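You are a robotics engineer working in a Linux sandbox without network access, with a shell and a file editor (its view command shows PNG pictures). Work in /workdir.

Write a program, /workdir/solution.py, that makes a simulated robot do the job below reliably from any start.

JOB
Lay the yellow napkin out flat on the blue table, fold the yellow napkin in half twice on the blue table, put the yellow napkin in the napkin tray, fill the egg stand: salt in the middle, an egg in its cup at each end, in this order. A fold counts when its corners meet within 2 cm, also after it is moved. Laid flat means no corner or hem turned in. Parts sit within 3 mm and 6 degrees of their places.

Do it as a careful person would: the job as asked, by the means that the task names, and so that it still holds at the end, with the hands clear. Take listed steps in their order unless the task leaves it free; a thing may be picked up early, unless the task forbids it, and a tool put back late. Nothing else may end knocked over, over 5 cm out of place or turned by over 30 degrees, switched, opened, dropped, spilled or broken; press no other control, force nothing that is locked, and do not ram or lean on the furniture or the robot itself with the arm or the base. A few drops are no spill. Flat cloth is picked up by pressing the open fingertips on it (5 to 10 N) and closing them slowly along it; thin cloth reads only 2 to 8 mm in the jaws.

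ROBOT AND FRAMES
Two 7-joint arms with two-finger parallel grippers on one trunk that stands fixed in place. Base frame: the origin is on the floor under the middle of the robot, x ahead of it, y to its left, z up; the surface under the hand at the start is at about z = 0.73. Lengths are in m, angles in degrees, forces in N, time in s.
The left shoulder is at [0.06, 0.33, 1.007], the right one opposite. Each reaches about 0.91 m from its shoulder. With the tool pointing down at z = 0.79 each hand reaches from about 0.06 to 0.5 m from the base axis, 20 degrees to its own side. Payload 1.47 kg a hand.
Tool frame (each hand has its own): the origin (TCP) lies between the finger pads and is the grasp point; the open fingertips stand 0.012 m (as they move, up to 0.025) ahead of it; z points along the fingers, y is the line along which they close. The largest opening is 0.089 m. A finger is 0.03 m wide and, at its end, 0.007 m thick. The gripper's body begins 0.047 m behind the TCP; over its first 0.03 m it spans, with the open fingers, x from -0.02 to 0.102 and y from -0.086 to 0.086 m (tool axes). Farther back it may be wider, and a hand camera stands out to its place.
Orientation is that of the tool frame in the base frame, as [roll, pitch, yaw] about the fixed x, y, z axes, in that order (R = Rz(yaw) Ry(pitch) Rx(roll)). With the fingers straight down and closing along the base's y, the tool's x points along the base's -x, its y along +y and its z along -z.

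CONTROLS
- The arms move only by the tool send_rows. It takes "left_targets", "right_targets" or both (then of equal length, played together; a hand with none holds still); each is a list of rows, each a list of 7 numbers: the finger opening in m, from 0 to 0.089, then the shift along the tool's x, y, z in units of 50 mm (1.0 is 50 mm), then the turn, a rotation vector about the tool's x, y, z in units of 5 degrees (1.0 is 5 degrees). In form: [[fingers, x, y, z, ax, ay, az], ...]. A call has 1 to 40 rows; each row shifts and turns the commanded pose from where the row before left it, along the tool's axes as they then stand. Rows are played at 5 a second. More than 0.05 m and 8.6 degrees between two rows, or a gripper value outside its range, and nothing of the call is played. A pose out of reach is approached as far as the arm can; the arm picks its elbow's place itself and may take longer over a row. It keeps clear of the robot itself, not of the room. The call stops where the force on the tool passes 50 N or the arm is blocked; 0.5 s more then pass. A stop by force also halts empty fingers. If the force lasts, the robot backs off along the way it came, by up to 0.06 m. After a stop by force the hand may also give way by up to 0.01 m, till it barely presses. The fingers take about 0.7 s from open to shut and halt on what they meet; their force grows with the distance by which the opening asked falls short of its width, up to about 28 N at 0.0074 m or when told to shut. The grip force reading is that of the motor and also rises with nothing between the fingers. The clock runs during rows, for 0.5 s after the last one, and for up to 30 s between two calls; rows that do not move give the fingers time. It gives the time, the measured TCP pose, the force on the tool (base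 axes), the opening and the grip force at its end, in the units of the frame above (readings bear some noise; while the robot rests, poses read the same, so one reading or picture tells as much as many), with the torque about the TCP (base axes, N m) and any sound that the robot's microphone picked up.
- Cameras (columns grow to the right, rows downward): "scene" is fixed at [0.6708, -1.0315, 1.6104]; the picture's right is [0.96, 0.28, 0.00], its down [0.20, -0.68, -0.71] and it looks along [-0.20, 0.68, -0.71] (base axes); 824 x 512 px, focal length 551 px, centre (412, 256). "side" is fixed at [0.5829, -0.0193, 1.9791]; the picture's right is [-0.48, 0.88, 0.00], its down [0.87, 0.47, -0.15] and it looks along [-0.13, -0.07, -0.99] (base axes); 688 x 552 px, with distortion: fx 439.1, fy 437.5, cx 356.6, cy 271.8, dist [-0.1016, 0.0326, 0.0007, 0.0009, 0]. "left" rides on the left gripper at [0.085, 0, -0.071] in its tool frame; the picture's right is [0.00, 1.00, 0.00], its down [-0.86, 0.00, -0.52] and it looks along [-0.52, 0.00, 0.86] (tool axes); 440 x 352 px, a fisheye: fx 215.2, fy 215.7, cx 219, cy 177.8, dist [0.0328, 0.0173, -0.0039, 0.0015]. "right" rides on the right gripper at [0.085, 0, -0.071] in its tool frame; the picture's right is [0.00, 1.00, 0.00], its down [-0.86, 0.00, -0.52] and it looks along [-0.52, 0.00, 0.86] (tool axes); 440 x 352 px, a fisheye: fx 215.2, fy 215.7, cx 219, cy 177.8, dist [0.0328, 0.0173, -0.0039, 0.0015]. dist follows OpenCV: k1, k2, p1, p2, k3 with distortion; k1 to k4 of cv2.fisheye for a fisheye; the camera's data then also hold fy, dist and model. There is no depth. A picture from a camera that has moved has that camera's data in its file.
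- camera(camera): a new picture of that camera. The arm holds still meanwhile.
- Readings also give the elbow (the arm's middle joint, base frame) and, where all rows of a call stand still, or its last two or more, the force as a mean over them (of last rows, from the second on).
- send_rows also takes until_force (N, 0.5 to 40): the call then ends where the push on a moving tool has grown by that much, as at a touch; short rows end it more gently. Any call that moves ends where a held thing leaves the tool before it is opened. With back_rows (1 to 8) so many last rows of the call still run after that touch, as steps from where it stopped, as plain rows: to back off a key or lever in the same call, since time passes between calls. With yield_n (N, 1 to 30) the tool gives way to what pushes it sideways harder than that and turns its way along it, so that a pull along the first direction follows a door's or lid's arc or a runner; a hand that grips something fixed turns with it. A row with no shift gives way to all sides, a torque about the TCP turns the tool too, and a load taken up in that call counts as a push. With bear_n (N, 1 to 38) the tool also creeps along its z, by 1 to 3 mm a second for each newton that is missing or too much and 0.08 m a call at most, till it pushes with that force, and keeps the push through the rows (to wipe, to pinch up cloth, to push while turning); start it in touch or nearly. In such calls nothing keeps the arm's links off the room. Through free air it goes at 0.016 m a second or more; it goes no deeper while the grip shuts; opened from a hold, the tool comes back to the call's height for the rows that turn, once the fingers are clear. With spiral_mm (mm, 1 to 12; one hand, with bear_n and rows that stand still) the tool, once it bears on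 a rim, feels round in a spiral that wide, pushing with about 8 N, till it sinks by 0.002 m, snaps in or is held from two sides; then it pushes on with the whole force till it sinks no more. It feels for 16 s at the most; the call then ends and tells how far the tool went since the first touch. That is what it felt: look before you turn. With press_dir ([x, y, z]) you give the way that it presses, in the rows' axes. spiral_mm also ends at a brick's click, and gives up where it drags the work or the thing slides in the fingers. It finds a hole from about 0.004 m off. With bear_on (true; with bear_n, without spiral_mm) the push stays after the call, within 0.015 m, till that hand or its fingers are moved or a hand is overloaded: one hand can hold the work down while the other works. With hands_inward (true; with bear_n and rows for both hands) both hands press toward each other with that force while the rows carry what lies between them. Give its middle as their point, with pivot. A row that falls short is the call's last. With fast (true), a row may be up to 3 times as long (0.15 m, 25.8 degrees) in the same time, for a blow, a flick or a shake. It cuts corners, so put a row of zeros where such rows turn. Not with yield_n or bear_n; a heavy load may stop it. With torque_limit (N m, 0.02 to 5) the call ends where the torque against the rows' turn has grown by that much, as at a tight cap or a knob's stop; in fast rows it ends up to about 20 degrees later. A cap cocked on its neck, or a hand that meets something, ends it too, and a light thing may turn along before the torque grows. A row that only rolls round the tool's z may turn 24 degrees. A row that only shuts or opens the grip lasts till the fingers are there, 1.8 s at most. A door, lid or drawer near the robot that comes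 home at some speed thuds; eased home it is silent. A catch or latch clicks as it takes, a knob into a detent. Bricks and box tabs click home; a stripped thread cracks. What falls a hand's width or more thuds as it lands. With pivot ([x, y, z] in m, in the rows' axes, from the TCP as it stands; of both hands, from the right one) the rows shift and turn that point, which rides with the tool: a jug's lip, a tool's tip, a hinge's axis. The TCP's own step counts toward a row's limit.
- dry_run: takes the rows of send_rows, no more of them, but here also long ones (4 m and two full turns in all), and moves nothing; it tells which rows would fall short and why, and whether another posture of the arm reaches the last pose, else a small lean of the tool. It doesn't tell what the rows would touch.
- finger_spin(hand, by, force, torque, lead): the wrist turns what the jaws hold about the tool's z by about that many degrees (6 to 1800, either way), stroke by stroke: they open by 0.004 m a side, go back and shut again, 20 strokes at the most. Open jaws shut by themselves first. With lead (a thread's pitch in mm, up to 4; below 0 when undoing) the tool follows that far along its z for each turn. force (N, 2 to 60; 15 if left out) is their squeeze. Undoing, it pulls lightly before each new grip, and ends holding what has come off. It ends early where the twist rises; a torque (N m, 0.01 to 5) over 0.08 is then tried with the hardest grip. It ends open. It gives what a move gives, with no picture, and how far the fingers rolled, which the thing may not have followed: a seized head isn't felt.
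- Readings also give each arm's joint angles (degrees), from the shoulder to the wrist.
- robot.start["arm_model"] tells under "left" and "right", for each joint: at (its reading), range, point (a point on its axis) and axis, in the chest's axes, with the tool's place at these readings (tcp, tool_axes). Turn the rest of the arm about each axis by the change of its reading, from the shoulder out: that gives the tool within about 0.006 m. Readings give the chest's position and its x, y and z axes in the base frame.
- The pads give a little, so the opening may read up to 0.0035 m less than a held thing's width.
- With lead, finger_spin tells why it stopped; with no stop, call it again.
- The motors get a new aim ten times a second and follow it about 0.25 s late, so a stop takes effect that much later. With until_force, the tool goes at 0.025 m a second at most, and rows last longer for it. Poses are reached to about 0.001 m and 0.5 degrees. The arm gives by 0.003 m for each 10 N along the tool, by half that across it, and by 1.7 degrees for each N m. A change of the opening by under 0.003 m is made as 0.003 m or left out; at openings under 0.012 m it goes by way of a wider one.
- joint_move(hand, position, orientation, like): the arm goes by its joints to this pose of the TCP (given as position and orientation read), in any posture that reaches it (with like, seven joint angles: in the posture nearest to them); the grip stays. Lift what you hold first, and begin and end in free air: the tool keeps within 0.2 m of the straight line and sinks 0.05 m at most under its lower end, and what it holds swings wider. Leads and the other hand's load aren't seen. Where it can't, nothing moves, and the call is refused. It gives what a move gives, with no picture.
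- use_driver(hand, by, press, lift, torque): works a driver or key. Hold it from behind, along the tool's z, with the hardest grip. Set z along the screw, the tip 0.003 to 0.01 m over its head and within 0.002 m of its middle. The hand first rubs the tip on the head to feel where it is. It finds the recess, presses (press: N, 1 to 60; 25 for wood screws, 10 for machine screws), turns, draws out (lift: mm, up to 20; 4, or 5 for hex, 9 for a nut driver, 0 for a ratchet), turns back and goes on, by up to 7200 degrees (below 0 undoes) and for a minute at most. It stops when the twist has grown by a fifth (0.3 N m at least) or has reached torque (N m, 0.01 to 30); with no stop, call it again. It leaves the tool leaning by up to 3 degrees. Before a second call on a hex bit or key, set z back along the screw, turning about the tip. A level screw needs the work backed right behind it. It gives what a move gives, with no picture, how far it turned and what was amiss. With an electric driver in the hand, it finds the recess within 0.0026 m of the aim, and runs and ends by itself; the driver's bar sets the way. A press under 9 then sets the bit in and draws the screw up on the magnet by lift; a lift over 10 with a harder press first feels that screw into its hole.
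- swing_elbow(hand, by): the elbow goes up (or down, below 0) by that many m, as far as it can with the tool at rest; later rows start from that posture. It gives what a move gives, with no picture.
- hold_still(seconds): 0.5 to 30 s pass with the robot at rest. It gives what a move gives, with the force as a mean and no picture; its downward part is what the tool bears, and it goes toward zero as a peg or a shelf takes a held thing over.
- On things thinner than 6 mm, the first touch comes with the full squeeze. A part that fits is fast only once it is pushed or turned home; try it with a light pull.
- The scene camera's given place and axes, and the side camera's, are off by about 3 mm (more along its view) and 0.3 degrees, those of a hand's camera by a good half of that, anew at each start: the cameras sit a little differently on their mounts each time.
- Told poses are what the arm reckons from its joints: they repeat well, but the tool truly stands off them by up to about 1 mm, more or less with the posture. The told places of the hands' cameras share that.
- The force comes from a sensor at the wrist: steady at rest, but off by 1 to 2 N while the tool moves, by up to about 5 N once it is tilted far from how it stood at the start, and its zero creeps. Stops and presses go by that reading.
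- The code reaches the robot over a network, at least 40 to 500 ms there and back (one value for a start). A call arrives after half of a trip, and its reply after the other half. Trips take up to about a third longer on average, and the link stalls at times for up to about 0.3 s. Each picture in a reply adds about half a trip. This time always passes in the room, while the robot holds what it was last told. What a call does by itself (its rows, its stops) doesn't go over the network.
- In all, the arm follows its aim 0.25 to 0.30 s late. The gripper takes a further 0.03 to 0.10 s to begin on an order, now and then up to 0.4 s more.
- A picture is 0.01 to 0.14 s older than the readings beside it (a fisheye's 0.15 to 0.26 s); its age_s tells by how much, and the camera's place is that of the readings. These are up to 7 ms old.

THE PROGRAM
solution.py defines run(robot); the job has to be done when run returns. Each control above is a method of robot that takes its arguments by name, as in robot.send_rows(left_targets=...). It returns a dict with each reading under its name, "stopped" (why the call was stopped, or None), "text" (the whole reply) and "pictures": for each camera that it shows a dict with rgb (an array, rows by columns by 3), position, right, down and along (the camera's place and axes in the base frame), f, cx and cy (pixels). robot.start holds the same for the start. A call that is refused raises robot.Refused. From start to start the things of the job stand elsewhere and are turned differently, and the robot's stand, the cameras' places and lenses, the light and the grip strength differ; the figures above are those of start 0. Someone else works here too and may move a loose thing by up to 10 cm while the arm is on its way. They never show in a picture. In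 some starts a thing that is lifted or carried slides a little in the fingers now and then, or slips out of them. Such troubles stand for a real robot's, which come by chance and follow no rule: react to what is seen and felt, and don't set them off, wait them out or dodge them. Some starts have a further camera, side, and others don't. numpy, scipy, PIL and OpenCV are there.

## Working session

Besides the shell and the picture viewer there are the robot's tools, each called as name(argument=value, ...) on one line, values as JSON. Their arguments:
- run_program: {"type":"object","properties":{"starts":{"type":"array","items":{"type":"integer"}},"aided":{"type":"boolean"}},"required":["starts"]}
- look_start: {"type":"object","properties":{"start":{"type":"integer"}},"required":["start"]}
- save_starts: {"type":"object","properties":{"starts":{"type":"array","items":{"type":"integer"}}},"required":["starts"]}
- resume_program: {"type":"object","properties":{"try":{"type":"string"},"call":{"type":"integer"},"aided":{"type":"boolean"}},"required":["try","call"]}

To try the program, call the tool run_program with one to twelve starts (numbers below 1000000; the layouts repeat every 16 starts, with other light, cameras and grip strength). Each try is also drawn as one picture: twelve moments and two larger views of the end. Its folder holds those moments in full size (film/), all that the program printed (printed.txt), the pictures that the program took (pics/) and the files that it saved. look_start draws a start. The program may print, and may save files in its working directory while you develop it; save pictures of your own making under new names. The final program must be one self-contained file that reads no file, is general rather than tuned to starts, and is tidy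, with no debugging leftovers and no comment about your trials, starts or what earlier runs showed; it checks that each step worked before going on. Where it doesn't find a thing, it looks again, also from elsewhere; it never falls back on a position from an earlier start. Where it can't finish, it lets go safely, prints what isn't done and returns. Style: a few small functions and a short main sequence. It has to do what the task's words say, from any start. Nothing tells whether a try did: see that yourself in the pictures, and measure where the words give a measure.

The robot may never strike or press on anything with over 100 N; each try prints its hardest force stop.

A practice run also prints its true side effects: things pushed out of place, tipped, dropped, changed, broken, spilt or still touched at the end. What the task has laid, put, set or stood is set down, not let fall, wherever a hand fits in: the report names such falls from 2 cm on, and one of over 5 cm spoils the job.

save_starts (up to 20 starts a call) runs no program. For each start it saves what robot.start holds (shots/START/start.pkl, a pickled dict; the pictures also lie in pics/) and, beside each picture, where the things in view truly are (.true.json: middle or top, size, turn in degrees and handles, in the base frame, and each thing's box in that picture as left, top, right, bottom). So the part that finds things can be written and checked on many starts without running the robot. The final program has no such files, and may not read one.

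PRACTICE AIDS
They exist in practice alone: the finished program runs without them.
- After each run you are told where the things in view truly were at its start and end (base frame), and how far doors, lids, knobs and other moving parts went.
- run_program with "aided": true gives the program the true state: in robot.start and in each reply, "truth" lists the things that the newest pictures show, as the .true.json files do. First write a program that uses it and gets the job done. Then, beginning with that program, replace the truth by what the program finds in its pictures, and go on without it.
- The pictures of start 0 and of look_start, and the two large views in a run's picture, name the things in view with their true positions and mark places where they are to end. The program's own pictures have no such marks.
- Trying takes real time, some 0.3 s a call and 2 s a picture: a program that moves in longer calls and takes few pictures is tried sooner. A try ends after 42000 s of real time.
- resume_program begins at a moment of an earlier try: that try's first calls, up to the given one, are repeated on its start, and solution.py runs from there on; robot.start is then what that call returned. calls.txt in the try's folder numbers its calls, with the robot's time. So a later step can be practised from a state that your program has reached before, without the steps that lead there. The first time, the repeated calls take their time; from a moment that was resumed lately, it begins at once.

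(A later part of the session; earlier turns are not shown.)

```bash
cd /workdir; cat src/f_napkin.py src/g_cloth.py
```

```text
# ---------------------------------------------------------------- reading the napkin

STRIPE = 0.025
STRIPE_MARGINS = (0.017, 0.042)         # between the outer stripes and their hems
INSET = 0.015                           # from a corner to the middle of the fingers

# A place to pinch: its index on the rim, how surely it is a corner of the cloth, and how far it stands out.
Site = collections.namedtuple('Site', 'index xy inward corner tip')


def normal(v):
    return np.array([-v[1], v[0]])


def meeting(p, u, q, v):
    """Where the line through p along u meets the line through q along v."""
    return p + u * cross(q - p, v) / cross(u, v)


class Outline:
    """The napkin as seen from above: its rim, counterclockwise, and its white stripes."""

    def __init__(self, view, mask):
        self.view, self.rim = view, trace(view, mask)
        self.middle = view.xy[mask].mean(0)
        self.spread = cv2.contourArea(self.rim.astype(np.float32)) / CLOTH ** 2
        self.white = (view.yellow < 0.66 * np.percentile(view.yellow[mask], 70)).astype(np.float32)
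        back, ahead = self.rim - np.roll(self.rim, 14, 0), np.roll(self.rim, -14, 0) - self.rim
        self.bend = np.degrees(np.arctan2(cross(back, ahead), (back * ahead).sum(1)))
        self.tips = np.flatnonzero((self.bend == ndimage.maximum_filter1d(self.bend, 25, mode='wrap')) & (self.bend > 33))

    def nearest(self, xy):
        return self.rim[np.linalg.norm(self.rim - xy, axis=1).argmin()]

    def walk(self, i, way):
        return self.rim[(i + way * np.arange(400)) % len(self.rim)]

    def stripe_beside(self, points, inward):
        """How well a stripe runs along these points at one of the margins that it keeps from a hem."""
        near = np.linspace(0.002, 0.006, 3)
        margins = np.add.outer(STRIPE_MARGINS, (-0.002, 0, 0.002)).reshape(-1, 1, 1, 1)
        inner, outer = (self.view.sample(self.white, points + (margins + offsets[:, None, None]) * inward).mean((1, 2))
                        for offsets in (np.r_[near, STRIPE - near], np.r_[-near, STRIPE + near]))
        return (inner - outer).max()

    def corner(self, i):
        """How surely a tip is a corner of the cloth: square, with a stripe along one of its hems."""
        ahead, back = self.walk(i, 1), self.walk(i, -1)
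        flanks = unit(ahead[40] - ahead[8]), unit(back[40] - back[8])
        if abs(flanks[0] @ flanks[1]) > 0.32:
            return 0.0
        apex = meeting(ahead[8], flanks[0], back[8], flanks[1])
        match = max(self.stripe_beside(apex + np.outer(np.arange(0.008, 0.06, 0.003), a), b) for a, b in (flanks, flanks[::-1]))
        return ramp(match, 0.45, 0.7) * ramp(np.linalg.norm(apex - self.rim[i]), 0.016, 0.007)

    def hem(self, i, j):
        """How surely the rim from i to j is one hem: straight, with the stripes beside it or square to it."""
        count, chord = (j - i) % len(self.rim), self.rim[j] - self.rim[i]
        straight = ramp(np.linalg.norm(chord) * 1000 / max(count, 1), 0.88, 0.96)
        if not straight or not 80 < count < 370:
            return 0.0
        points, inward = self.walk(i, 1)[6:count - 6:4], normal(unit(chord))
        band = self.view.sample(self.white, points + np.arange(0.005, 0.05, 0.004)[:, None, None] * inward)
        square = band.mean(0).var() / (band.var() + 0.02)
        return straight * max(0.15, ramp(self.stripe_beside(points, inward), 0.25, 0.6), 0.8 * ramp(square, 0.4, 0.7))

    def sites(self):
        sites, step = [], round(INSET * 1000)
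        for i in self.tips:
            ahead, back, corner, tip = self.walk(i, 1), self.walk(i, -1), self.corner(i), ramp(self.bend[i], 30, 100)
            sites += [Site(i, flank[step], way * normal(unit(flank[42] - flank[6])), corner, 0.6 * tip) for way, flank in ((1, ahead), (-1, back))]
            if self.bend[i] > 55:
                sites.append(Site(i, ahead[0], unit(ahead[25] + back[25] - 2 * ahead[0]), corner, tip))
        for i in range(0, len(self.rim), 18):
            if np.abs(np.roll(self.bend, 16 - i)[:33]).max() < 33:
                sites.append(Site(i, self.rim[i], normal(unit(self.walk(i, 1)[14] - self.walk(i, -1)[14])), 0.0, 0.0))
        return sites

    def worth(self, a, b):
        """How much holding these two sites promises to open the napkin, and whether they end one whole hem."""
        a, b = (a, b) if (b.index - a.index) % len(self.rim) < len(self.rim) / 2 else (b, a)
        chord, hem = self.rim[b.index] - self.rim[a.index], self.hem(a.index, b.index)
        length, across = np.linalg.norm(chord), ramp(min(s.inward @ normal(unit(chord)) for s in (a, b)), 0.5, 0.9)
        whole = hem * across * ramp(length, CLOTH - 0.03, CLOTH - 0.012) * (length < CLOTH + 0.015) * ramp(min(a.tip, b.tip), 0.2, 0.4)
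        doubled = hem * min(a.corner, b.corner) * (length < CLOTH - 0.03)
        ends = sum(0.8 * s.corner + 0.3 * s.tip for s in (a, b)) * (1 - 0.7 * doubled)
        return ends + min(length, 0.33) / 0.3 + (1.5 * hem + 2 * whole) * (0.7 + 0.3 * across), whole > 0.3

    def quadrangle(self):
        """The corners of the four lines that fit the rim best, counterclockwise."""
        rough = cv2.boxPoints(cv2.minAreaRect(self.rim.astype(np.float32)))
        rough = rough[::1 if cross(rough[1] - rough[0], rough[2] - rough[1]) > 0 else -1]
        lines = []
        for a, b in zip(rough, np.roll(rough, -1, 0)):
            share = (self.rim - a) @ (b - a) / ((b - a) @ (b - a))
            side = self.rim[(np.abs(share - 0.5) < 0.36) & (cross(unit(b - a), self.rim - self.middle) < 0)]
            lines.append(cv2.fitLine(side.astype(np.float32), cv2.DIST_L1, 0, 1e-4, 1e-3).reshape(2, 2))
        return np.array([meeting(p, u, q, v) for (u, p), (v, q) in zip(np.roll(lines, 1, 0), lines)], float)

    def facing(self, way):
        """The corners, counterclockwise, beginning with the side that faces this way."""
        corners = self.quadrangle()
        sides = np.roll(corners, -1, 0) - corners
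        return np.roll(corners, -np.argmax([cross(way, unit(side)) for side in sides]), 0)

    def sides(self):
        corners = self.quadrangle()
        return np.linalg.norm(np.roll(corners, -1, 0) - corners, axis=1)

    def blunt(self):
        return np.array([np.linalg.norm(self.rim - corner, axis=1).min() for corner in self.quadrangle()])

    def is_flat(self, slack=0.0):
        return self.spread > 0.95 - 3 * slack and self.sides().min() > CLOTH - 0.016 - slack and self.blunt().max() < 0.009 + slack

    def is_folded(self, times):
        """Whether the rim has the size that so many true folds leave."""
        wanted = CLOTH / np.repeat([1 + (times > 0), 1 + (times > 1)], 2)
        return np.abs(np.sort(self.sides()) - wanted - 0.003).max() < 0.02 and self.spread > 0.88 / 2 ** times


def aside(hand, xy):
    return at((0.38, xy[1] + SIDE[hand] * 0.3), 1.06), down(270 * SIDE[hand]), OPEN


def view_napkin(arms, table, xy):
    """Looks from above, and again from elsewhere while the napkin is not wholly in view."""
    others = [table.spot(0.2, 0.5), table.spot(0.2, 0.25), table.spot(0.2, 0.75)]
    for attempt in range(5):
        xy = np.clip(xy, table.spot(0.1, 0.8), table.spot(0.26, 0.25))
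        arms.settle({'right': eye(xy, 0.42, -270), 'left': aside('left', (0, min(xy[1], table.left - 0.4)))})
        view = Overhead(arms.picture('right'), xy, 0.32)
        mask = napkin_mask(view) & (view.xy[..., 0] > table.front - 0.03)
        if mask.sum() < 3000:
            xy = others[attempt % 3]
            continue
        outline = Outline(view, mask)
        note(arms, outline)
        if np.abs(outline.rim[:, 1] - xy[1]).max() < 0.22 or np.abs(outline.middle[1] - xy[1]) < 0.03:
            return outline
        xy = outline.middle
    raise Failed('the napkin is not in view')


def calibrate_right(arms, xy):
    """Finds how the right camera sits on its mount: its error turns with the hand, the napkin does not."""
    views = []
    for yaw, half in ((-90, 0.1), (-270, 0.085)):
        p = at(xy + 0.085 * heading(yaw), 1.06)
        arms.travel({'right': (p, down(yaw), OPEN)})
        views.append(Overhead(arms.picture('right'), xy, half).yellow)
    match = ndimage.zoom(cv2.matchTemplate(*views, cv2.TM_CCOEFF_NORMED), 121 / 31, order=3)
    shift = (np.array(np.unravel_index(match.argmax(), match.shape)) - 60) / 4000
    if match.max() > 0.8:
        arms.lens_offset['right'] += down(-270).T @ at(shift, 0) / 2
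    log('lens right', arms.lens_offset['right'] * 1000, match.max())


def near_corner(arms, hand, expected, way):
    """The napkin's corner beside this hand, at the end from which this way leads; None if it is not near the place."""
    view = Overhead(arms.picture(hand), expected, 0.11)
    inward, steps = -SIDE[hand] * normal(way), np.arange(-0.05, 0.08, 0.001)
    cloth = view.sample(napkin_mask(view).astype(np.float32), expected + steps[:, None, None] * way + steps[:, None] * inward) > 0.5
    i, j = np.unravel_index(np.where(cloth, np.add.outer(steps, steps), 1).argmin(), cloth.shape)
    if min(i, j) < 10 or max(i, j) > 90:
        return None
    return expected + np.median(steps[cloth[:, j + 8:j + 36].argmax(0)]) * way + np.median(steps[cloth[i + 8:i + 32].argmax(1)]) * inward


def is_unmoved(arms, hand, outline, xy):
    """Whether this hand's camera shows the napkin's rim near this place where the outline has it."""
    view = Overhead(arms.picture(hand), xy, 0.09)
    drawn, near = view.covered(outline.rim), np.linalg.norm(view.xy - xy, axis=-1) < 0.045
    seen = napkin_mask(view) & near
    overlap = (drawn & seen).sum() / (drawn & near | seen).sum()
    log('unmoved', overlap)
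    return overlap > 0.6


# ---------------------------------------------------------------- handling cloth

HELD = 0.0011           # the jaws read more than this with cloth between them
MARGIN = 0.008          # from the cloth's edge to the finger that starts outside it
HEM_BITE = 0.026
TUNE = dict(height=0.005, lean=0, inset=0.015, bite=0.04)
# Ways to let go: the opening, then the hand's distances from the end and its heights as it leaves.
STROKE = 0.03, (-0.013, 0.003), (-0.05, 0.003), (-0.05, 0.04), (-0.05, 0.11)
LOOSEN = 0.045, (-0.019, 0.004), (-0.019, 0.012), (-0.019, 0.04), (-0.019, 0.11)
LEANS = Rotation.from_euler('YX', sorted(itertools.product(range(-25, 46, 5), (0, -4, 4, -8, 8)),
                                         key=lambda lean: abs(lean[0]) + 4 * abs(lean[1])), degrees=True).as_matrix()


def tips_at(xy, height, axes, opening):
    """The pose that puts the fingertips over this place, with the hand's lowest point so high above the table."""
    p = at(xy, 0) - TIPS * axes[:, 2]
    return p + UP * (TABLE + height - hand_points(p, axes, opening)[:, 2].min()), axes, opening


class Grip:
    """A pinch across the cloth's edge: one finger starts just outside it, the other stands a bite inside."""

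    def __init__(self, hand, site, yaw, bite):
        self.hand, self.site, self.yaw, self.bite = hand, site, yaw, bite
        self.opening, self.start, self.xy = bite + MARGIN, site.xy + site.inward * (bite - MARGIN) / 2, site.xy + site.inward * bite
        choices = down(yaw) @ LEANS
        reached = in_reach(hand, at(self.start, TABLE + 0.005) - TIPS * choices[..., 2], choices)
        self.axes, self.reached = choices[reached.argmax()], reached.any()

    def pose(self, xy, height, opening):
        """The hand over this place; of leaning fingers, the low corners count."""
        return tips_at(xy - self.axes[:2, 0] * np.clip(-0.03 * self.axes[2, 0], -0.01, 0.01), height, self.axes, opening)

    def open(self, height):
        return self.pose(self.start, height, self.opening)

    def shut(self, height):
        return self.pose(self.xy, height, 0.0)

    def cost(self, table):
        room, outer = table.leeway(hand_points(*self.open(0))), self.site.xy - MARGIN * self.site.inward
        if not self.reached or room < 0.002 or outer[0] < table.front + 0.006:
            return np.inf
        return 4 * abs(self.axes[2, 1]) + 0.6 * abs(self.axes[2, 0]) + 30 * max(0, 0.008 - room)


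def grips_at(table, hand, site, bite):
    """The ways in which this hand can pinch at a site, each with its cost."""
    yaws = SIDE[hand] * ((SIDE[hand] * (bearing(site.inward) + 90) + 5) % 180 - 5 + np.array([0, 180]))
    grips = [Grip(hand, site, yaw, bite) for yaw in yaws if abs(yaw) < 335 and wrist_allows(hand, site.xy, yaw)]
    return [(cost, grip) for cost, grip in ((grip.cost(table), grip) for grip in grips) if cost < np.inf]


class Bar:
    """One or two grips that move as a whole; facing along its yaw, the left hand is on the left."""

    def __init__(self, grips, yaw=None):
        self.grips, self.hands = grips, [g.hand for g in grips]
        self.middle, self.span = np.mean([g.xy for g in grips], 0), np.linalg.norm(grips[0].xy - grips[-1].xy)
        self.yaw = (bearing(grips[0].xy - grips[1].xy) + 90) % 360 - 180 if yaw is None else yaw

    def each(self, pose):
        return {g.hand: pose(g) for g in self.grips}

    def pose(self, middle, height, yaw, opening=0.0, lean=0):
        """The hands with the bar's middle over this place; with a lean, the fingers point ahead by so much."""
        def pose(g):
            xy, tilt = middle + turn(UP, yaw - self.yaw)[:2, :2] @ unit(g.xy - self.middle) * self.span / 2, turn(at(heading(yaw - 90), 0), lean)
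            return tips_at(xy, height, reaching(g.hand, at(xy, TABLE + height) + tilt @ UP * TIPS, g.yaw + yaw - self.yaw, tilt), opening)
        return self.each(pose)

    def can_turn(self, yaw, xy):
        return all(-8 < SIDE[g.hand] * (g.yaw + yaw - self.yaw) < 335 and wrist_allows(g.hand, xy, g.yaw + yaw - self.yaw) for g in self.grips)

    def laying(self, end, yaw, way, path, release, floor=0.0):
        """Poses that lead along this way to the end and let go there."""
        opening, *leaving = release
        return [self.pose(end - back * way, floor + height, yaw, width)
                for steps, width in (((*path, (0, 0.005)), 0.0), (leaving, opening)) for back, height in steps]

    def can(self, arms, table, legs):
        """Whether the hands reach the cloth and then these poses, clear of each other and of the things."""
        above, on = (self.each(lambda g: g.open(height)) for height in (0.12, 0))
        return all(is_clear(table, leg) for leg in (on, *legs)) and arms.can(above, on, *legs[:-3])


def is_clear(table, poses):
    """Whether hands in these poses are clear of the things and of each other."""
    bodies = [hand_points(*pose) for pose in poses.values()]
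    return table.leeway(np.concatenate(bodies)) > 0.002 and (len(bodies) == 1 or spatial.distance.cdist(*bodies).min() > 0.012)


def holding(arms, hands):
    return [h for h in hands if arms.width(h) > HELD]


def let_go(arms, hands):
    arms.move({'rows': 2, **{h: (None, None, 0.035) for h in hands}}, {'step': 0.02, **{h: (arms.position(h) + UP * 0.04,) for h in hands}},
              {h: (at(arms.position(h), max(CLEAR, arms.position(h)[2] + 0.04)),) for h in hands})


def approach(arms, patch, bar):
    """Brings the bar's hands over their sites, and the other hand out of the way. Gives whether they got there."""
    make_room(arms, patch, bar)
    return not arms.travel(bar.each(lambda g: g.open(0.12)))


def make_room(arms, patch, bar):
    for hand in set(HANDS) - set(bar.hands):
        arms.travel({hand: (at(arms.position(hand), max(arms.position(hand)[2] + 0.03, CLEAR)), None, OPEN)}, {hand: aside(hand, patch.centre)})


def pinch(arms, bar):
    """Presses on the cloth, gathers it between the fingers and lifts it a little. Gives the grips that failed, and then lets go."""
    if arms.move(bar.each(lambda g: g.open(0.02)), {**bar.each(lambda g: g.open(0.003)), 'step': 0.009}):
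        let_go(arms, bar.hands)
        return bar.grips
    arms.move({'rows': 5, **bar.each(lambda g: ())}, bear_n=10)
    arms.move({'rows': round(bar.grips[0].opening / 0.005), **bar.each(lambda g: (arms.position(g.hand) + at(g.xy - g.start, 0), None, 0.0))}, bear_n=10)
    widths = np.array([arms.width(h) for h in bar.hands])
    arms.move(bar.each(lambda g: (g.shut(0.025)[0] + at(g.xy - g.start, 0) * 0.6,)), step=0.012)
    log('pinch', [(g.hand[0], np.round(g.xy, 3).tolist(), round(g.yaw), np.round(g.axes[2, :2], 2).tolist()) for g in bar.grips], widths, np.array([arms.width(h) for h in bar.hands]))
    peek(arms, bar.hands, 'lift')
    failed = [g for g in bar.grips if not HELD < arms.width(g.hand) < 0.02]
    if failed:
        arms.move(bar.each(lambda g: g.shut(0.005)), step=0.015)
        arms.move({**bar.each(lambda g: g.open(0.003)), 'rows': 4}, {**bar.each(lambda g: g.open(0.04)), 'step': 0.02}, bar.each(lambda g: g.open(0.12)))
    return failed


def lifting(bar, over, goal, yaw, hang):
    """Poses that raise the napkin over this place and take it, turning, to the goal."""
    stages = (0.7 * bar.middle + 0.3 * over, 0.4, 0), (0.3 * bar.middle + 0.4 * over + 0.3 * goal, 0.8, 0.25), ((over + goal) / 2, 1, 0.6), (goal, 1, 1)
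    return [bar.pose(xy, share * (hang + 0.01), bar.yaw + part * (yaw - bar.yaw)) for xy, share, part in stages]


def stretch(arms, bar, middle, height, yaw, span):
    """Draws the hands apart to this span, or till the cloth between them is taut."""
    if span > bar.span + 0.006:
        bar.span = span
        arms.move(bar.pose(middle, height, yaw), step=0.005, until_force=2)
        tips = [arms.position(h) + TIPS * arms.axes(h)[:, 2] for h in HANDS]
        bar.span = min(span, np.linalg.norm(tips[0] - tips[1]) - 0.005 * bool(arms.state['stopped']))
    log('stretched', bar.span, [arms.width(h) for h in HANDS])


def lay(arms, legs):
    *path, end, opened, stroked, raised, clear = legs
    arms.move(*path, {**end, 'step': 0.015}, {'rows': 1}, step=0.035)
    log('tips', np.array([arms.position(h) + TIPS * arms.axes(h)[:, 2] for h in end]), [arms.width(h) for h in end])
    truth(arms, 'laid')
    arms.move({**opened, 'rows': 2}, {'rows': 1})
    peek(arms, list(end), 'open')
    arms.move({**stroked, 'step': 0.01}, {**raised, 'step': 0.02}, clear)


# ---------------------------------------------------------------- laying the napkin out

def spreading(table, patch, bar, whole, toward):
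    """How far the napkin hangs from this bar, where the bar starts to lay it in the patch, and its poses from there.

    It is laid toward the robot, or else away from it, so that its free end is drawn over the table's front edge.
    """
    hang = np.hypot(CLOTH, 0 if whole else CLOTH - 2 * INSET - bar.span) - bar.grips[0].bite
    side = sum(SIDE[g.hand] * g.site.corner for g in bar.grips) * max(0, 0.12 - bar.span / 2) * (bar.span > 0)
    if toward:
        way, end = -patch.away, patch.point(0.025 - CLOTH / 2, 0)
        path = (hang + 0.04, hang + 0.01), (hang - 0.04, hang - 0.04), (0.04, 0.03)
    else:
        way, end = patch.away, patch.point(min(hang + 0.01 - CLOTH / 2, 0.76 - patch.centre[0]), side)
        back = min(hang + 0.08, end[0] - table.front + 0.04)
        path = (back, hang + 0.01), (back - 0.02, hang - 0.08), (0.04, 0.03)
    trails_inward = cloth_ahead(bar) * (way @ patch.away) < 0
    return hang, end - path[0][0] * way, bar.laying(end, patch.yaw, way, path, LOOSEN if trails_inward else STROKE)


def cloth_ahead(bar):
    """1 if the cloth lies ahead of the bar's grips, -1 if it lies behind them."""
    return np.mean([g.site.inward for g in bar.grips], 0) @ heading(bar.yaw)


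def bars(table, patch, outline, avoid, chance):
    """Ways to take hold of the napkin: (how much it promises to open it, the bar, whether that holds a whole hem)."""
    sites, bite = outline.sites(), 0.04 if outline.spread < 0.35 else 0.032 if outline.spread < 0.75 else HEM_BITE
    luck = [chance() - 1.5 * sum(np.linalg.norm(s.xy - xy) < 0.02 for xy in avoid)
            - 0.4 * ramp((s.xy - patch.centre) @ patch.away, 0.06, 0.14) * (1 - s.corner) for s in sites]
    options = {h: [grips_at(table, h, site, bite) for site in sites] for h in HANDS}
    for i, j in itertools.combinations(range(len(sites)), 2):
        if 0.12 < np.linalg.norm(sites[i].xy - sites[j].xy) < 0.35:
            worth, whole = outline.worth(sites[i], sites[j])
            for left, right in ((i, j), (j, i)):
                for (cost, a), (more, b) in itertools.product(options['left'][left], options['right'][right]):
                    bar = Bar([a, b])
                    roomy = bar.span > 0.115 + 0.09 * ramp(abs(bar.yaw), 40, 80) and abs(bar.yaw) < 115
                    if roomy and bar.can_turn(patch.yaw, patch.centre):
                        yield worth + luck[i] + luck[j] - cost - more - abs(bar.yaw) / 200 - 0.2 * whole * cloth_ahead(bar), bar, whole
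    for hand, (i, site) in itertools.product(HANDS, enumerate(sites)):
        for cost, grip in options[hand][i]:
            yield 0.8 * site.corner + 0.3 * site.tip + luck[i] - cost - 0.5, Bar([grip], patch.yaw), False


def choose_bar(arms, table, patch, outline, choices, may_come_back):
    """The best of these bars that the arms can work, whether it holds a whole hem, and whether to lay toward the robot."""
    budget = {1: 8, 2: 24}
    for merit, bar, whole in sorted(choices, key=lambda choice: -choice[0]):
        toward = may_come_back and whole and cloth_ahead(bar) > 0.5
        if budget[len(bar.grips)] and is_clear(table, bar.each(lambda g: g.open(0))):
            budget[len(bar.grips)] -= 1
            hang, start, legs = spreading(table, patch, bar, whole, toward)
            if bar.can(arms, table, lifting(bar, outline.middle, start, patch.yaw, hang) + legs):
                log('BAR', merit, 'whole' if whole else '', 'toward' if toward else '', round(bar.yaw), bar.span, [round(float(g.site.corner), 2) for g in bar.grips], 'facing', cloth_ahead(bar), budget)
                mark(outline, bar)
                return bar, whole, toward
    raise Failed('there is no room to take hold of the napkin')


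def spread(arms, table, patch, outline, bar, whole, toward):
    """Lifts the napkin, draws it taut and lays it down. Gives the grips that failed to take hold."""
    failed = pinch(arms, bar) if approach(arms, patch, bar) else bar.grips
    if failed:
        return failed
    hang, start, _ = spreading(table, patch, bar, whole, toward)
    arms.move(*lifting(bar, outline.middle, start, patch.yaw, hang), step=0.04)
    if len(holding(arms, bar.hands)) == 2:
        stretch(arms, bar, start, hang + 0.01, patch.yaw, CLOTH - 2 * INSET if whole else min(bar.span + 0.2, CLOTH - 0.012))
    lay_down(arms, table, patch, bar, whole, toward)
    return []


def lay_down(arms, table, patch, bar, whole, toward):
    """Lays the napkin in the patch with those of the bar's hands that still hold it."""
    held = [g for g in bar.grips if g.hand in holding(arms, bar.hands)]
    if not held:
        return let_go(arms, bar.hands)
    if len(held) < len(bar.grips):
        log('LOST ONE')
        bar, whole, toward = Bar(held, bar.yaw), False, False
        make_room(arms, patch, bar)
    lay(arms, spreading(table, patch, bar, whole, toward)[2])


def lay_flat(arms, table, patch, outline):
    """Spreads the napkin again and again till it lies flat; gives its outline."""
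    avoid, toward, rng = [], False, np.random.default_rng(0)
    for attempt in range(9):
        if outline.is_flat(0.002 * max(0, attempt - 3)):
            return outline
        choices = bars(table, patch, outline, avoid, lambda: rng.uniform(0, 0.2))
        bar, whole, toward = choose_bar(arms, table, patch, outline, choices, not toward)
        failed = spread(arms, table, patch, outline, bar, whole, toward)
        avoid, toward = (avoid + [g.site.xy for g in failed], False) if failed else ([], toward)
        outline = view_napkin(arms, table, patch.centre)
    if not outline.is_flat(0.012):
        raise Failed('the napkin does not lie flat')
    return outline
```

```bash
cd /workdir; cat src/h_fold.py src/y_debug.py src/z_main.py
```

```text
# ---------------------------------------------------------------- sliding, folding and stowing

SHUT = 0.012            # the opening of fingers that press on the cloth


def swept(corners, goal, spin, bow=np.zeros(2)):
    """The places that these points pass as their middle goes to the goal, bowing aside, and they turn about it."""
    middle = corners.mean(0)
    return np.array([middle + share * (goal - middle) + np.sin(np.pi * share) * bow + (corners - middle) @ turn(UP, share * spin)[:2, :2].T
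                     for share in np.linspace(0, 1, 7)])


def slide(arms, table, outline, way, centre, spins):
    """Presses the napkin with both hands, brings it to this centre and turns it by one of the spins; gives that spin."""
    corners = outline.facing(-way)
    shift = (centre - corners.mean(0)) @ way
    for spin in spins:
        goal = centre + (max(0, table.front + 0.02 - swept(corners, centre, spin)[-1, :, 0].min()), 0)

        def clearance(bow):
            rims = np.concatenate([resample(stage, 60) for stage in swept(corners, goal, spin, bow)])
            return min(0.012, table.room(rims).min(), rims[:, 0].min() - table.front) - 0.05 * np.linalg.norm(bow)
        stages = swept(corners, goal, spin, max(np.mgrid[-0.09:0.04:0.03, -0.04:0.05:0.02].reshape(2, -1).T, key=clearance))
        depths = (0.4, 0.6)[::int(np.sign(spin))] if abs(spin) > 30 else (0.7 if shift > 0 else 0.2,) * 2
        weights = {h: np.array([(1 - depth) * side, (1 - depth) * (1 - side), depth * (1 - side), depth * side])
                   for h, depth, side in zip(HANDS, depths, (0.88, 0.12))}

        def pose(stage, height):
            spots = {h: weights[h] @ stages[stage] for h in HANDS}
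            return {h: tips_at(xy, height, reaching(h, at(xy, TABLE + TIPS + height), 180 * SIDE[h] + spin * (stage / 6 - 0.5)), SHUT) for h, xy in spots.items()}
        path = [pose(stage, 0) for stage in range(7)]
        if all(is_clear(table, leg) for leg in path) and arms.can(pose(0, 0.12), *path[::2]):
            log('SLIDE', spin, goal - corners.mean(0))
            if not (arms.travel(pose(0, 0.12)) or arms.move(pose(0, 0.02), {**pose(0, 0.004), 'step': 0.009})):
                arms.move({'rows': 6, **{h: () for h in HANDS}}, bear_n=4)
                sunk = {h: UP * (arms.position(h)[2] - path[0][h][0][2]) for h in HANDS}
                arms.move(*({h: (p + sunk[h], axes) for h, (p, axes, _) in leg.items()} for leg in path[1:]), step=0.015, bear_n=4)
            arms.move({'step': 0.015, **{h: (arms.position(h) + UP * 0.03,) for h in HANDS}}, {h: (arms.position(h) + UP * 0.11,) for h in HANDS})
            truth(arms, 'slid')
            return spin
    raise Failed('there is no room to slide the napkin')


def choose_lane(table, patch, width):
    """The point on the table's front edge and the yaw from which a strip of this width has the most room."""
    def merit(lane):
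        y, yaw = lane
        strip = box((table.front, y) + 0.12 * heading(yaw), (0.24, width), yaw)
        return min(0.025, table.room(resample(strip, 80)).min()) - 0.05 * abs(y - patch.centre[1]) - 0.0003 * abs(yaw)
    y, yaw = max(itertools.product(patch.centre[1] + np.linspace(-0.05, 0.05, 21), range(-12, 13, 4)), key=merit)
    return np.array([table.front, y]), yaw


def end_bars(table, corners, inset, bite):
    """The bars that hold the side between these two corners, the left one first; those with outward cameras lead."""
    along = unit(corners[1] - corners[0])
    sites = [Site(0, xy + SIDE[h] * inset * along, normal(along), 1.0, 1.0) for h, xy in zip(HANDS, corners)]
    pairs = itertools.product(*(grips_at(table, h, site, bite) for h, site in zip(HANDS, sites)))
    return [Bar([a, b]) for (_, a), (_, b) in pairs if min(abs(a.yaw), abs(b.yaw)) > 200]


def doubling(bar, edge, yaw, out):
    """Where the free end comes to lie, and the poses that hang it over the table's edge, drag it there and turn back."""
    hang, way, skew = CLOTH - bar.grips[0].bite, heading(yaw), bar.span / 2 * abs(np.sin(np.radians(yaw)))
    end, start = edge + (0.035 + skew) * way, edge - (out + skew) * way
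    forth = [bar.pose(start, hang + 0.01, yaw), bar.pose(start, 0.18 if out > 0 else hang, yaw), bar.pose(end + 0.02 * way, 0.15 if out > 0 else hang - 0.04, yaw),
             bar.pose(end + (hang - 0.07) * way, 0.13, yaw, lean=TUNE['lean'])]
    return end, forth + [bar.pose(end + ahead * way, height, yaw) for ahead, height in ((0.165, 0.125), (0.12, 0.1), (0.08, 0.065))]


def plan_fold(arms, table, outline, corners, lane, bite):
    """The inset from the corners, and the distance in front of the table, with which the arms can make a fold."""
    for inset, out in itertools.product((TUNE['inset'], 0.022), (0.04, 0.02, -0.02)):
        for bar in end_bars(table, corners, inset, bite):
            end, legs = doubling(bar, *lane, out)
            rising = lifting(bar, outline.middle, lane[0], lane[1], CLOTH - bite)
            if bar.can(arms, table, rising + legs + bar.laying(end + 0.015 * heading(lane[1]), lane[1], -heading(lane[1]), (), LOOSEN)):
                return bar, inset, out


def near_corners(arms, expected, way, width):
    """Both near corners, each seen by the hand beside it; None unless they are this far apart."""
    corners = [near_corner(arms, h, xy, way) for h, xy in zip(HANDS, expected)]
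    log('corners', *corners, 'expected', np.array(expected))
    if all(xy is not None for xy in corners) and abs(np.linalg.norm(corners[0] - corners[1]) - width) < 0.02:
        return np.array(corners)


def fold(arms, table, patch, outline, way, bite, weights):
    """Hangs the napkin from the side that this way leads from, lays its lower half down and the upper half back on it.

    The weights tell how much the left and the right corners count. Gives False if the hands cannot get at that side.
    """
    corners = outline.facing(-way)[:2]
    width = np.linalg.norm(corners[1] - corners[0])
    edge, yaw = lane = choose_lane(table, patch, width)
    plan = plan_fold(arms, table, outline, corners, lane, bite)
    if not plan or not approach(arms, patch, plan[0]):
        return False
    bar, inset, out = plan
    corners = near_corners(arms, corners, heading(bar.yaw), width)
    if corners is None:
        return True
    bar = next(iter(end_bars(table, corners, inset, bite)), bar)
    mark(outline, bar)
    log('FOLD', TUNE, 'inset', inset, 'out', out, 'lane', edge, yaw, 'span', bar.span)
    truth(arms, 'before')
    if pinch(arms, bar):
        return True
    (end, legs), offsets = doubling(bar, edge, yaw, out), np.array([1, -1]) * (bar.span / 2 + inset)
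    arms.move(*lifting(bar, outline.middle, edge, yaw, CLOTH - bite)[:-1], legs[0], step=0.04)
    truth(arms, 'hung')
    for attempt in range(3):
        if len(holding(arms, HANDS)) == 2:
            arms.move(*legs, {'rows': 2}, step=0.035)
        if len(holding(arms, HANDS)) < 2:
            lay_down(arms, table, patch, bar, False, False)
            return True
        expected = end + np.outer(offsets, heading(yaw + 90))
        lower = near_corners(arms, expected, heading(yaw), 2 * offsets[0])
        for h in HANDS:
            shot(arms, h, 'look' + h)
        truth(arms, 'look')
        if lower is not None:
            break
    lower = expected if lower is None else lower
    yaw = bearing(lower[0] - lower[1]) - 90
    reach = bite - (0.015 if bite < 0.03 else 0.022) + 0.6 * (TUNE['height'] - 0.005)
    middle = weights @ (lower - np.outer(offsets, heading(yaw + 90))) + reach * heading(yaw)
    log('aim', middle, yaw, reach)
    lay(arms, bar.laying(middle, yaw, -heading(yaw), ((0.02, 0.035 - TUNE['height']),), LOOSEN, TUNE['height'] - 0.005))
    truth(arms, 'released')
    return True


def fold_in_half(arms, table, patch, outline, folds, way, weights):
    """Adds a fold to so many, sliding the napkin within reach if need be; gives its outline then."""
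    for attempt in range(4):
        if not fold(arms, table, patch, outline, way, (HEM_BITE, TUNE['bite'])[folds], np.array(weights)):
            a, b, c, d = outline.facing(-way)
            skew = wrapped(bearing(a + d - b - c) - 90 - patch.yaw)
            way = heading(bearing(way) + slide(arms, table, outline, way, patch.point(0.01, 0), [-skew, 0]))
        outline = view_napkin(arms, table, patch.centre)
        if not outline.is_folded(folds):
            break
    return outline


def towing(table, start, yaw, end, way):
    """Curves that tow the napkin from the start to the end so that it comes to lie this way: (cost, places, its yaws)."""
    t = np.linspace(0, 1, 25)[:, None]
    for lead, swing, run in itertools.product((0.06, 0.12, 0.2, 0.3), (-60, -30, 0, 30, 60), (0.1, 0.2, 0.3, 0.4)):
        path = (1 - t) ** 3 * start + 3 * t * (1 - t) * ((1 - t) * (start + lead * heading(yaw + swing)) + t * (end - run * way)) + t ** 3 * end
        yaws, sharpest = [yaw], 0
        for step in np.diff(path, axis=0):
            sharpest = max(sharpest, abs(wrapped(bearing(step) - yaws[-1])))
            yaws.append(yaws[-1] + np.degrees(cross(heading(yaws[-1]), step) / 0.135))
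        astray = max(0, table.front + 0.08 - path[:, 0].min()) + 0.3 * max(0, path[:, 0].max() - 0.7)
        yield abs(wrapped(yaws[-1] - bearing(way))) + max(0, sharpest - 60) + 0.2 * sharpest + 1000 * astray, path, yaws


def stow(arms, table, patch, outline, closed):
    """Raises the folded napkin by the corner from which all its layers hang, and tows it over the tray's rim."""
    corners, bite, tray = outline.quadrangle(), 0.04, table.one('tray')
    corner, ahead = corners[np.argmax(corners @ closed)], CLOTH / 4 * np.sqrt(2) - bite + 0.008
    site = Site(0, outline.nearest(corner), unit(corners.mean(0) - corner), 1.0, 1.0)
    ways = [heading(tray.yaw + 45 + 90 * k) for k in range(4)]
    tows = [tow for way in ways for tow in towing(table, site.xy + bite * site.inward, bearing(-site.inward), tray.xy + ahead * way, way)]
    choices = [(path, yaws, Bar([grip], yaws[0])) for _, path, yaws in sorted(tows, key=lambda tow: tow[0])[:60] for _, grip in grips_at(table, 'right', site, bite)]
    for path, yaws, bar in [c for c in choices if all(map(c[2].can_turn, c[1], c[0]))][:16]:
        gone = np.r_[0, np.cumsum(np.linalg.norm(np.diff(path, axis=0), axis=1))]
        heights = np.minimum(0.09, np.minimum(0.03 + 1.5 * gone, 0.013 + 0.9 * (gone[-1] - gone)))
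        legs = [bar.pose(*stage) for stage in zip(path[1:-1], heights[1:], yaws[1:])] + bar.laying(path[-1], yaws[-1], heading(yaws[-1]), (), LOOSEN, 0.008)
        if bar.can(arms, table, legs[:-5:2] + legs[-5:]):
            mark(outline, bar)
            log('STOW', 'tray', tray.xy, tray.yaw, 'turn', yaws[-1] - yaws[0], 'final', wrapped(yaws[-1] - tray.yaw) % 90)
            if approach(arms, patch, bar) and is_unmoved(arms, 'right', outline, bar.middle) and not pinch(arms, bar):
                truth(arms, 'lifted')
                arms.move(*legs[:-6], step=0.025)
                lay(arms, legs[-6:])
                truth(arms, 'stowed')
            return
    raise Failed('there is no room to lay the napkin in the tray')

# ---- debugging
ARMS = []
NOTES = [0]
RNG = []
LAST = []


def log(*items):
    def short(v):
        if isinstance(v, (float, np.floating)):
            return f'{v:.3f}'
        if isinstance(v, np.ndarray):
            return str(np.round(v, 4).tolist())
        if isinstance(v, dict) and 'own_corners' in v:
            return f"own={v['own_corners']} top={v['top_z']} open={v['lies_open']}"
        return v.split('; the commanded')[0][:200] if isinstance(v, str) else str(v)
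    with open('log.txt', 'a') as f:
        f.write(f"{ARMS[0].state['time']:6.1f} " + ' '.join(short(v) for v in items) + '\n')


def napkin(arms, fresh=False):
    if fresh:
        arms.state.update(arms.robot.camera(camera='scene'))
    t = arms.state.get('truth') or []
    found = [o for o in (t['things'] if isinstance(t, dict) else t) if o['name'] == 'yellow napkin']
    return found[0] if found else None


SCENES = [(.67, -1.03), (.76, -1.04), (.48, .76), (.62, .54), (.76, .59), (.15, -.87), (.75, -.92), (.71, .47), (.5, 1.14), (.01, .42), (.7, .74), (.63, 1.24), (.72, -.97), (.72, -.93), (.61, .96), (.76, .96)]


def layout():
    return int(np.linalg.norm(np.array(SCENES) - ARMS[0].robot.start['pictures']['scene']['position'][:2], axis=1).argmin())


def retune():
    k = [0, 1, 2, 3, 4, 5, 6, 7, 9, 10, 14, 15, 8, 11, 12, 13].index(layout())
    TUNE.update(height=(0.005, 0.018)[k % 2], lean=(0, 40)[k // 2 % 2], inset=(0.015, 0.009)[(k // 4 + k // 2) % 2], bite=(0.034, 0.04, 0.046)[k % 3])


def truth(arms, tag):
    n = napkin(arms, True)
    if n:
        c = np.array(n['own_corners'])
        log('TRUTH', tag, 'apart', round(1000 * spatial.distance.pdist(c).max()), n)
        return c


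def shot(arms, hand, tag):
    NOTES[0] += 1
    im = cv2.resize(arms.picture(hand)['rgb'][20:290, 70:370, ::-1], None, fx=2, fy=2, interpolation=cv2.INTER_CUBIC)
    cv2.imwrite(f'shot_{NOTES[0]:02d}_{tag}.png', im)


def mark(o, bar):
    name, im, px = LAST
    for g in bar.grips:
        cv2.arrowedLine(im, px(g.start - g.site.inward * g.opening / 2), px(g.start + g.site.inward * g.opening / 2), (0, 0, 255) if g.hand == 'right' else (255, 0, 0), 3, tipLength=.3)
    cv2.putText(im, str(list(TUNE.values())), (5, 478), 0, .8, (0, 0, 0), 2)
    cv2.imwrite(name, im)


def peek(arms, hands, tag):
    NOTES[0] += 1
    crops = [arms.picture(h)['rgb'][140:290, 145:295, ::-1] for h in hands]
    im = cv2.resize(np.hstack(crops + [np.zeros_like(crops[0])] * (2 - len(crops))), None, fx=2, fy=2, interpolation=cv2.INTER_CUBIC)
    cv2.putText(im, f"{arms.state['time']:.0f} {tag} {[round(arms.width(h) * 1000, 1) for h in hands]}", (5, 290), 0, .8, (0, 255, 0), 2)
    cv2.imwrite(f'peek_{NOTES[0]:02d}_{tag}.png', im)


def note(arms, o):
    pic = o.view.pic
    view = Overhead(pic, o.view.xy.mean((0, 1)), 0.26)
    im = np.ascontiguousarray(cv2.remap(pic['rgb'], view.uv, None, cv2.INTER_CUBIC)[::-1, ::-1, ::-1])
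    px = lambda p: tuple(int(round(x)) for x in (np.array(im.shape[1::-1]) - 1 - (np.asarray(p[:2]) - view.origin)[::-1] / view.cell))
    for i in o.tips:
        if o.corner(i) > 0:
            cv2.putText(im, f'{o.corner(i):.1f}', px(o.rim[i]), 0, .7, (255, 255, 255), 2)
    n = napkin(arms, True)
    for p in n['own_corners'] if n else []:
        cv2.drawMarker(im, px(p), (0, 255, 0), 0, 12, 2)
    cv2.putText(im, f"t={arms.state['time']:.0f} a={o.spread:.2f}", (5, 510), 0, 1, (0, 0, 0), 2)
    NOTES[0] += 1
    cv2.imwrite(f'nap_{NOTES[0]:02d}.png', im)
    LAST[:] = f'nap_{NOTES[0]:02d}.png', im, px
    log('view', NOTES[0], o.spread, np.round(o.sides(), 3), np.round(o.blunt() * 1000), n)
    log('quad', o.quadrangle())
    log('joints', *(np.round(arms.state[h + '_joint angles']).astype(int) for h in HANDS))


def note_things(arms, view, found, merit):
    pic = [p for p in arms.state['pictures'].values()][-1]
    im = np.ascontiguousarray(cv2.remap(pic['rgb'], view.uv, None, cv2.INTER_CUBIC)[..., ::-1])
    names = {'cup': 'egg cup', 'egg': 'boiled egg', 'salt': 'salt shaker', 'holder': 'pulp egg holder', 'stand': 'egg stand', 'tray': 'tray'}
    NOTES[0] += 1
    for t in found:
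        cv2.polylines(im, [np.round((view.silhouette(t.body()) - view.origin) / view.cell * 8).astype(np.int32)[:, ::-1]], True, (0, 0, 255), 1, cv2.LINE_AA, 3)
        T = arms.state.get('truth') or []
        T = [o.get('centre', o.get('top')) for o in (T['things'] if isinstance(T, dict) else T) if o['name'] == names[t.kind]]
        error = min((t.xy - c[:2] for c in T), key=np.linalg.norm) * 1000 if T else None
        log('seen', NOTES[0], t.kind, t.xy, t.foot, 'lying' if t.lying else '', round(t.yaw), merit, 'err', None if error is None else np.round(error, 1))
    cv2.imwrite(f'thing_{NOTES[0]:02d}.png', im[::-1, ::-1])


def seated(arms):
    T = arms.state.get('truth') or []
    T = T['things'] if isinstance(T, dict) else T
    stand = [o['centre'] for o in T if o['name'] == 'egg stand']
    if not stand:
        return 'no stand in truth'
    rel = lambda o: np.round((np.array(o['centre']) - stand[0]) * 1000).astype(int).tolist()[:2]
    return ' '.join(f"{o['name'].split()[-1]}{rel(o)}z{o['foot_top_z'][0]}t{o['tilt']}".replace(' ', '') for o in T
                    if o['name'] in ('egg cup', 'boiled egg', 'salt shaker') and abs(rel(o)[0]) < 40)


def run(robot):
    arms = Arms(robot)
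    ARMS.append(arms)
    try:
        table = Table(arms)
        patch = choose_patch(table)
        retune()
        log('PATCH', patch.centre, patch.yaw, 'front', table.front, 'tray', table.one('tray').xy, table.one('tray').yaw, TUNE)
        calibrate(arms, table)
        clear_patch(arms, table, patch)
        calibrate_right(arms, view_napkin(arms, table, patch.centre).middle)
        outline = lay_flat(arms, table, patch, view_napkin(arms, table, patch.centre))
        log('FLAT')
        outline = fold_in_half(arms, table, patch, outline, 0, patch.away, (0.5, 0.5))
        log('HALF', outline.is_folded(1))
        if not 0.4 < outline.spread < 0.62:
            return
        spin = slide(arms, table, outline, patch.away, patch.centre, (-85, -75, 75, -60, 60))
        side = int(np.sign(spin))
        outline = view_napkin(arms, table, patch.centre)
        outline = fold_in_half(arms, table, patch, outline, 1, heading(patch.yaw + spin - 90 * side), (0.0, 1.0)[::side])
        log('QUARTER', outline.is_folded(2))
        if not 0.2 < outline.spread < 0.35:
            return
        for attempt in range(2):
            table.survey(arms, {'right': ['tray']})
            stow(arms, table, patch, outline, np.array([1, side]))
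            outline = view_napkin(arms, table, (table.one('tray').xy + outline.middle) / 2)
            log('IN TRAY', table.one('tray').gap(outline.rim).max())
            if table.one('tray').gap(outline.middle) < 0:
                break
    except Exception:
        import traceback
        log(*traceback.format_exc().split('\n')[-6:])
```

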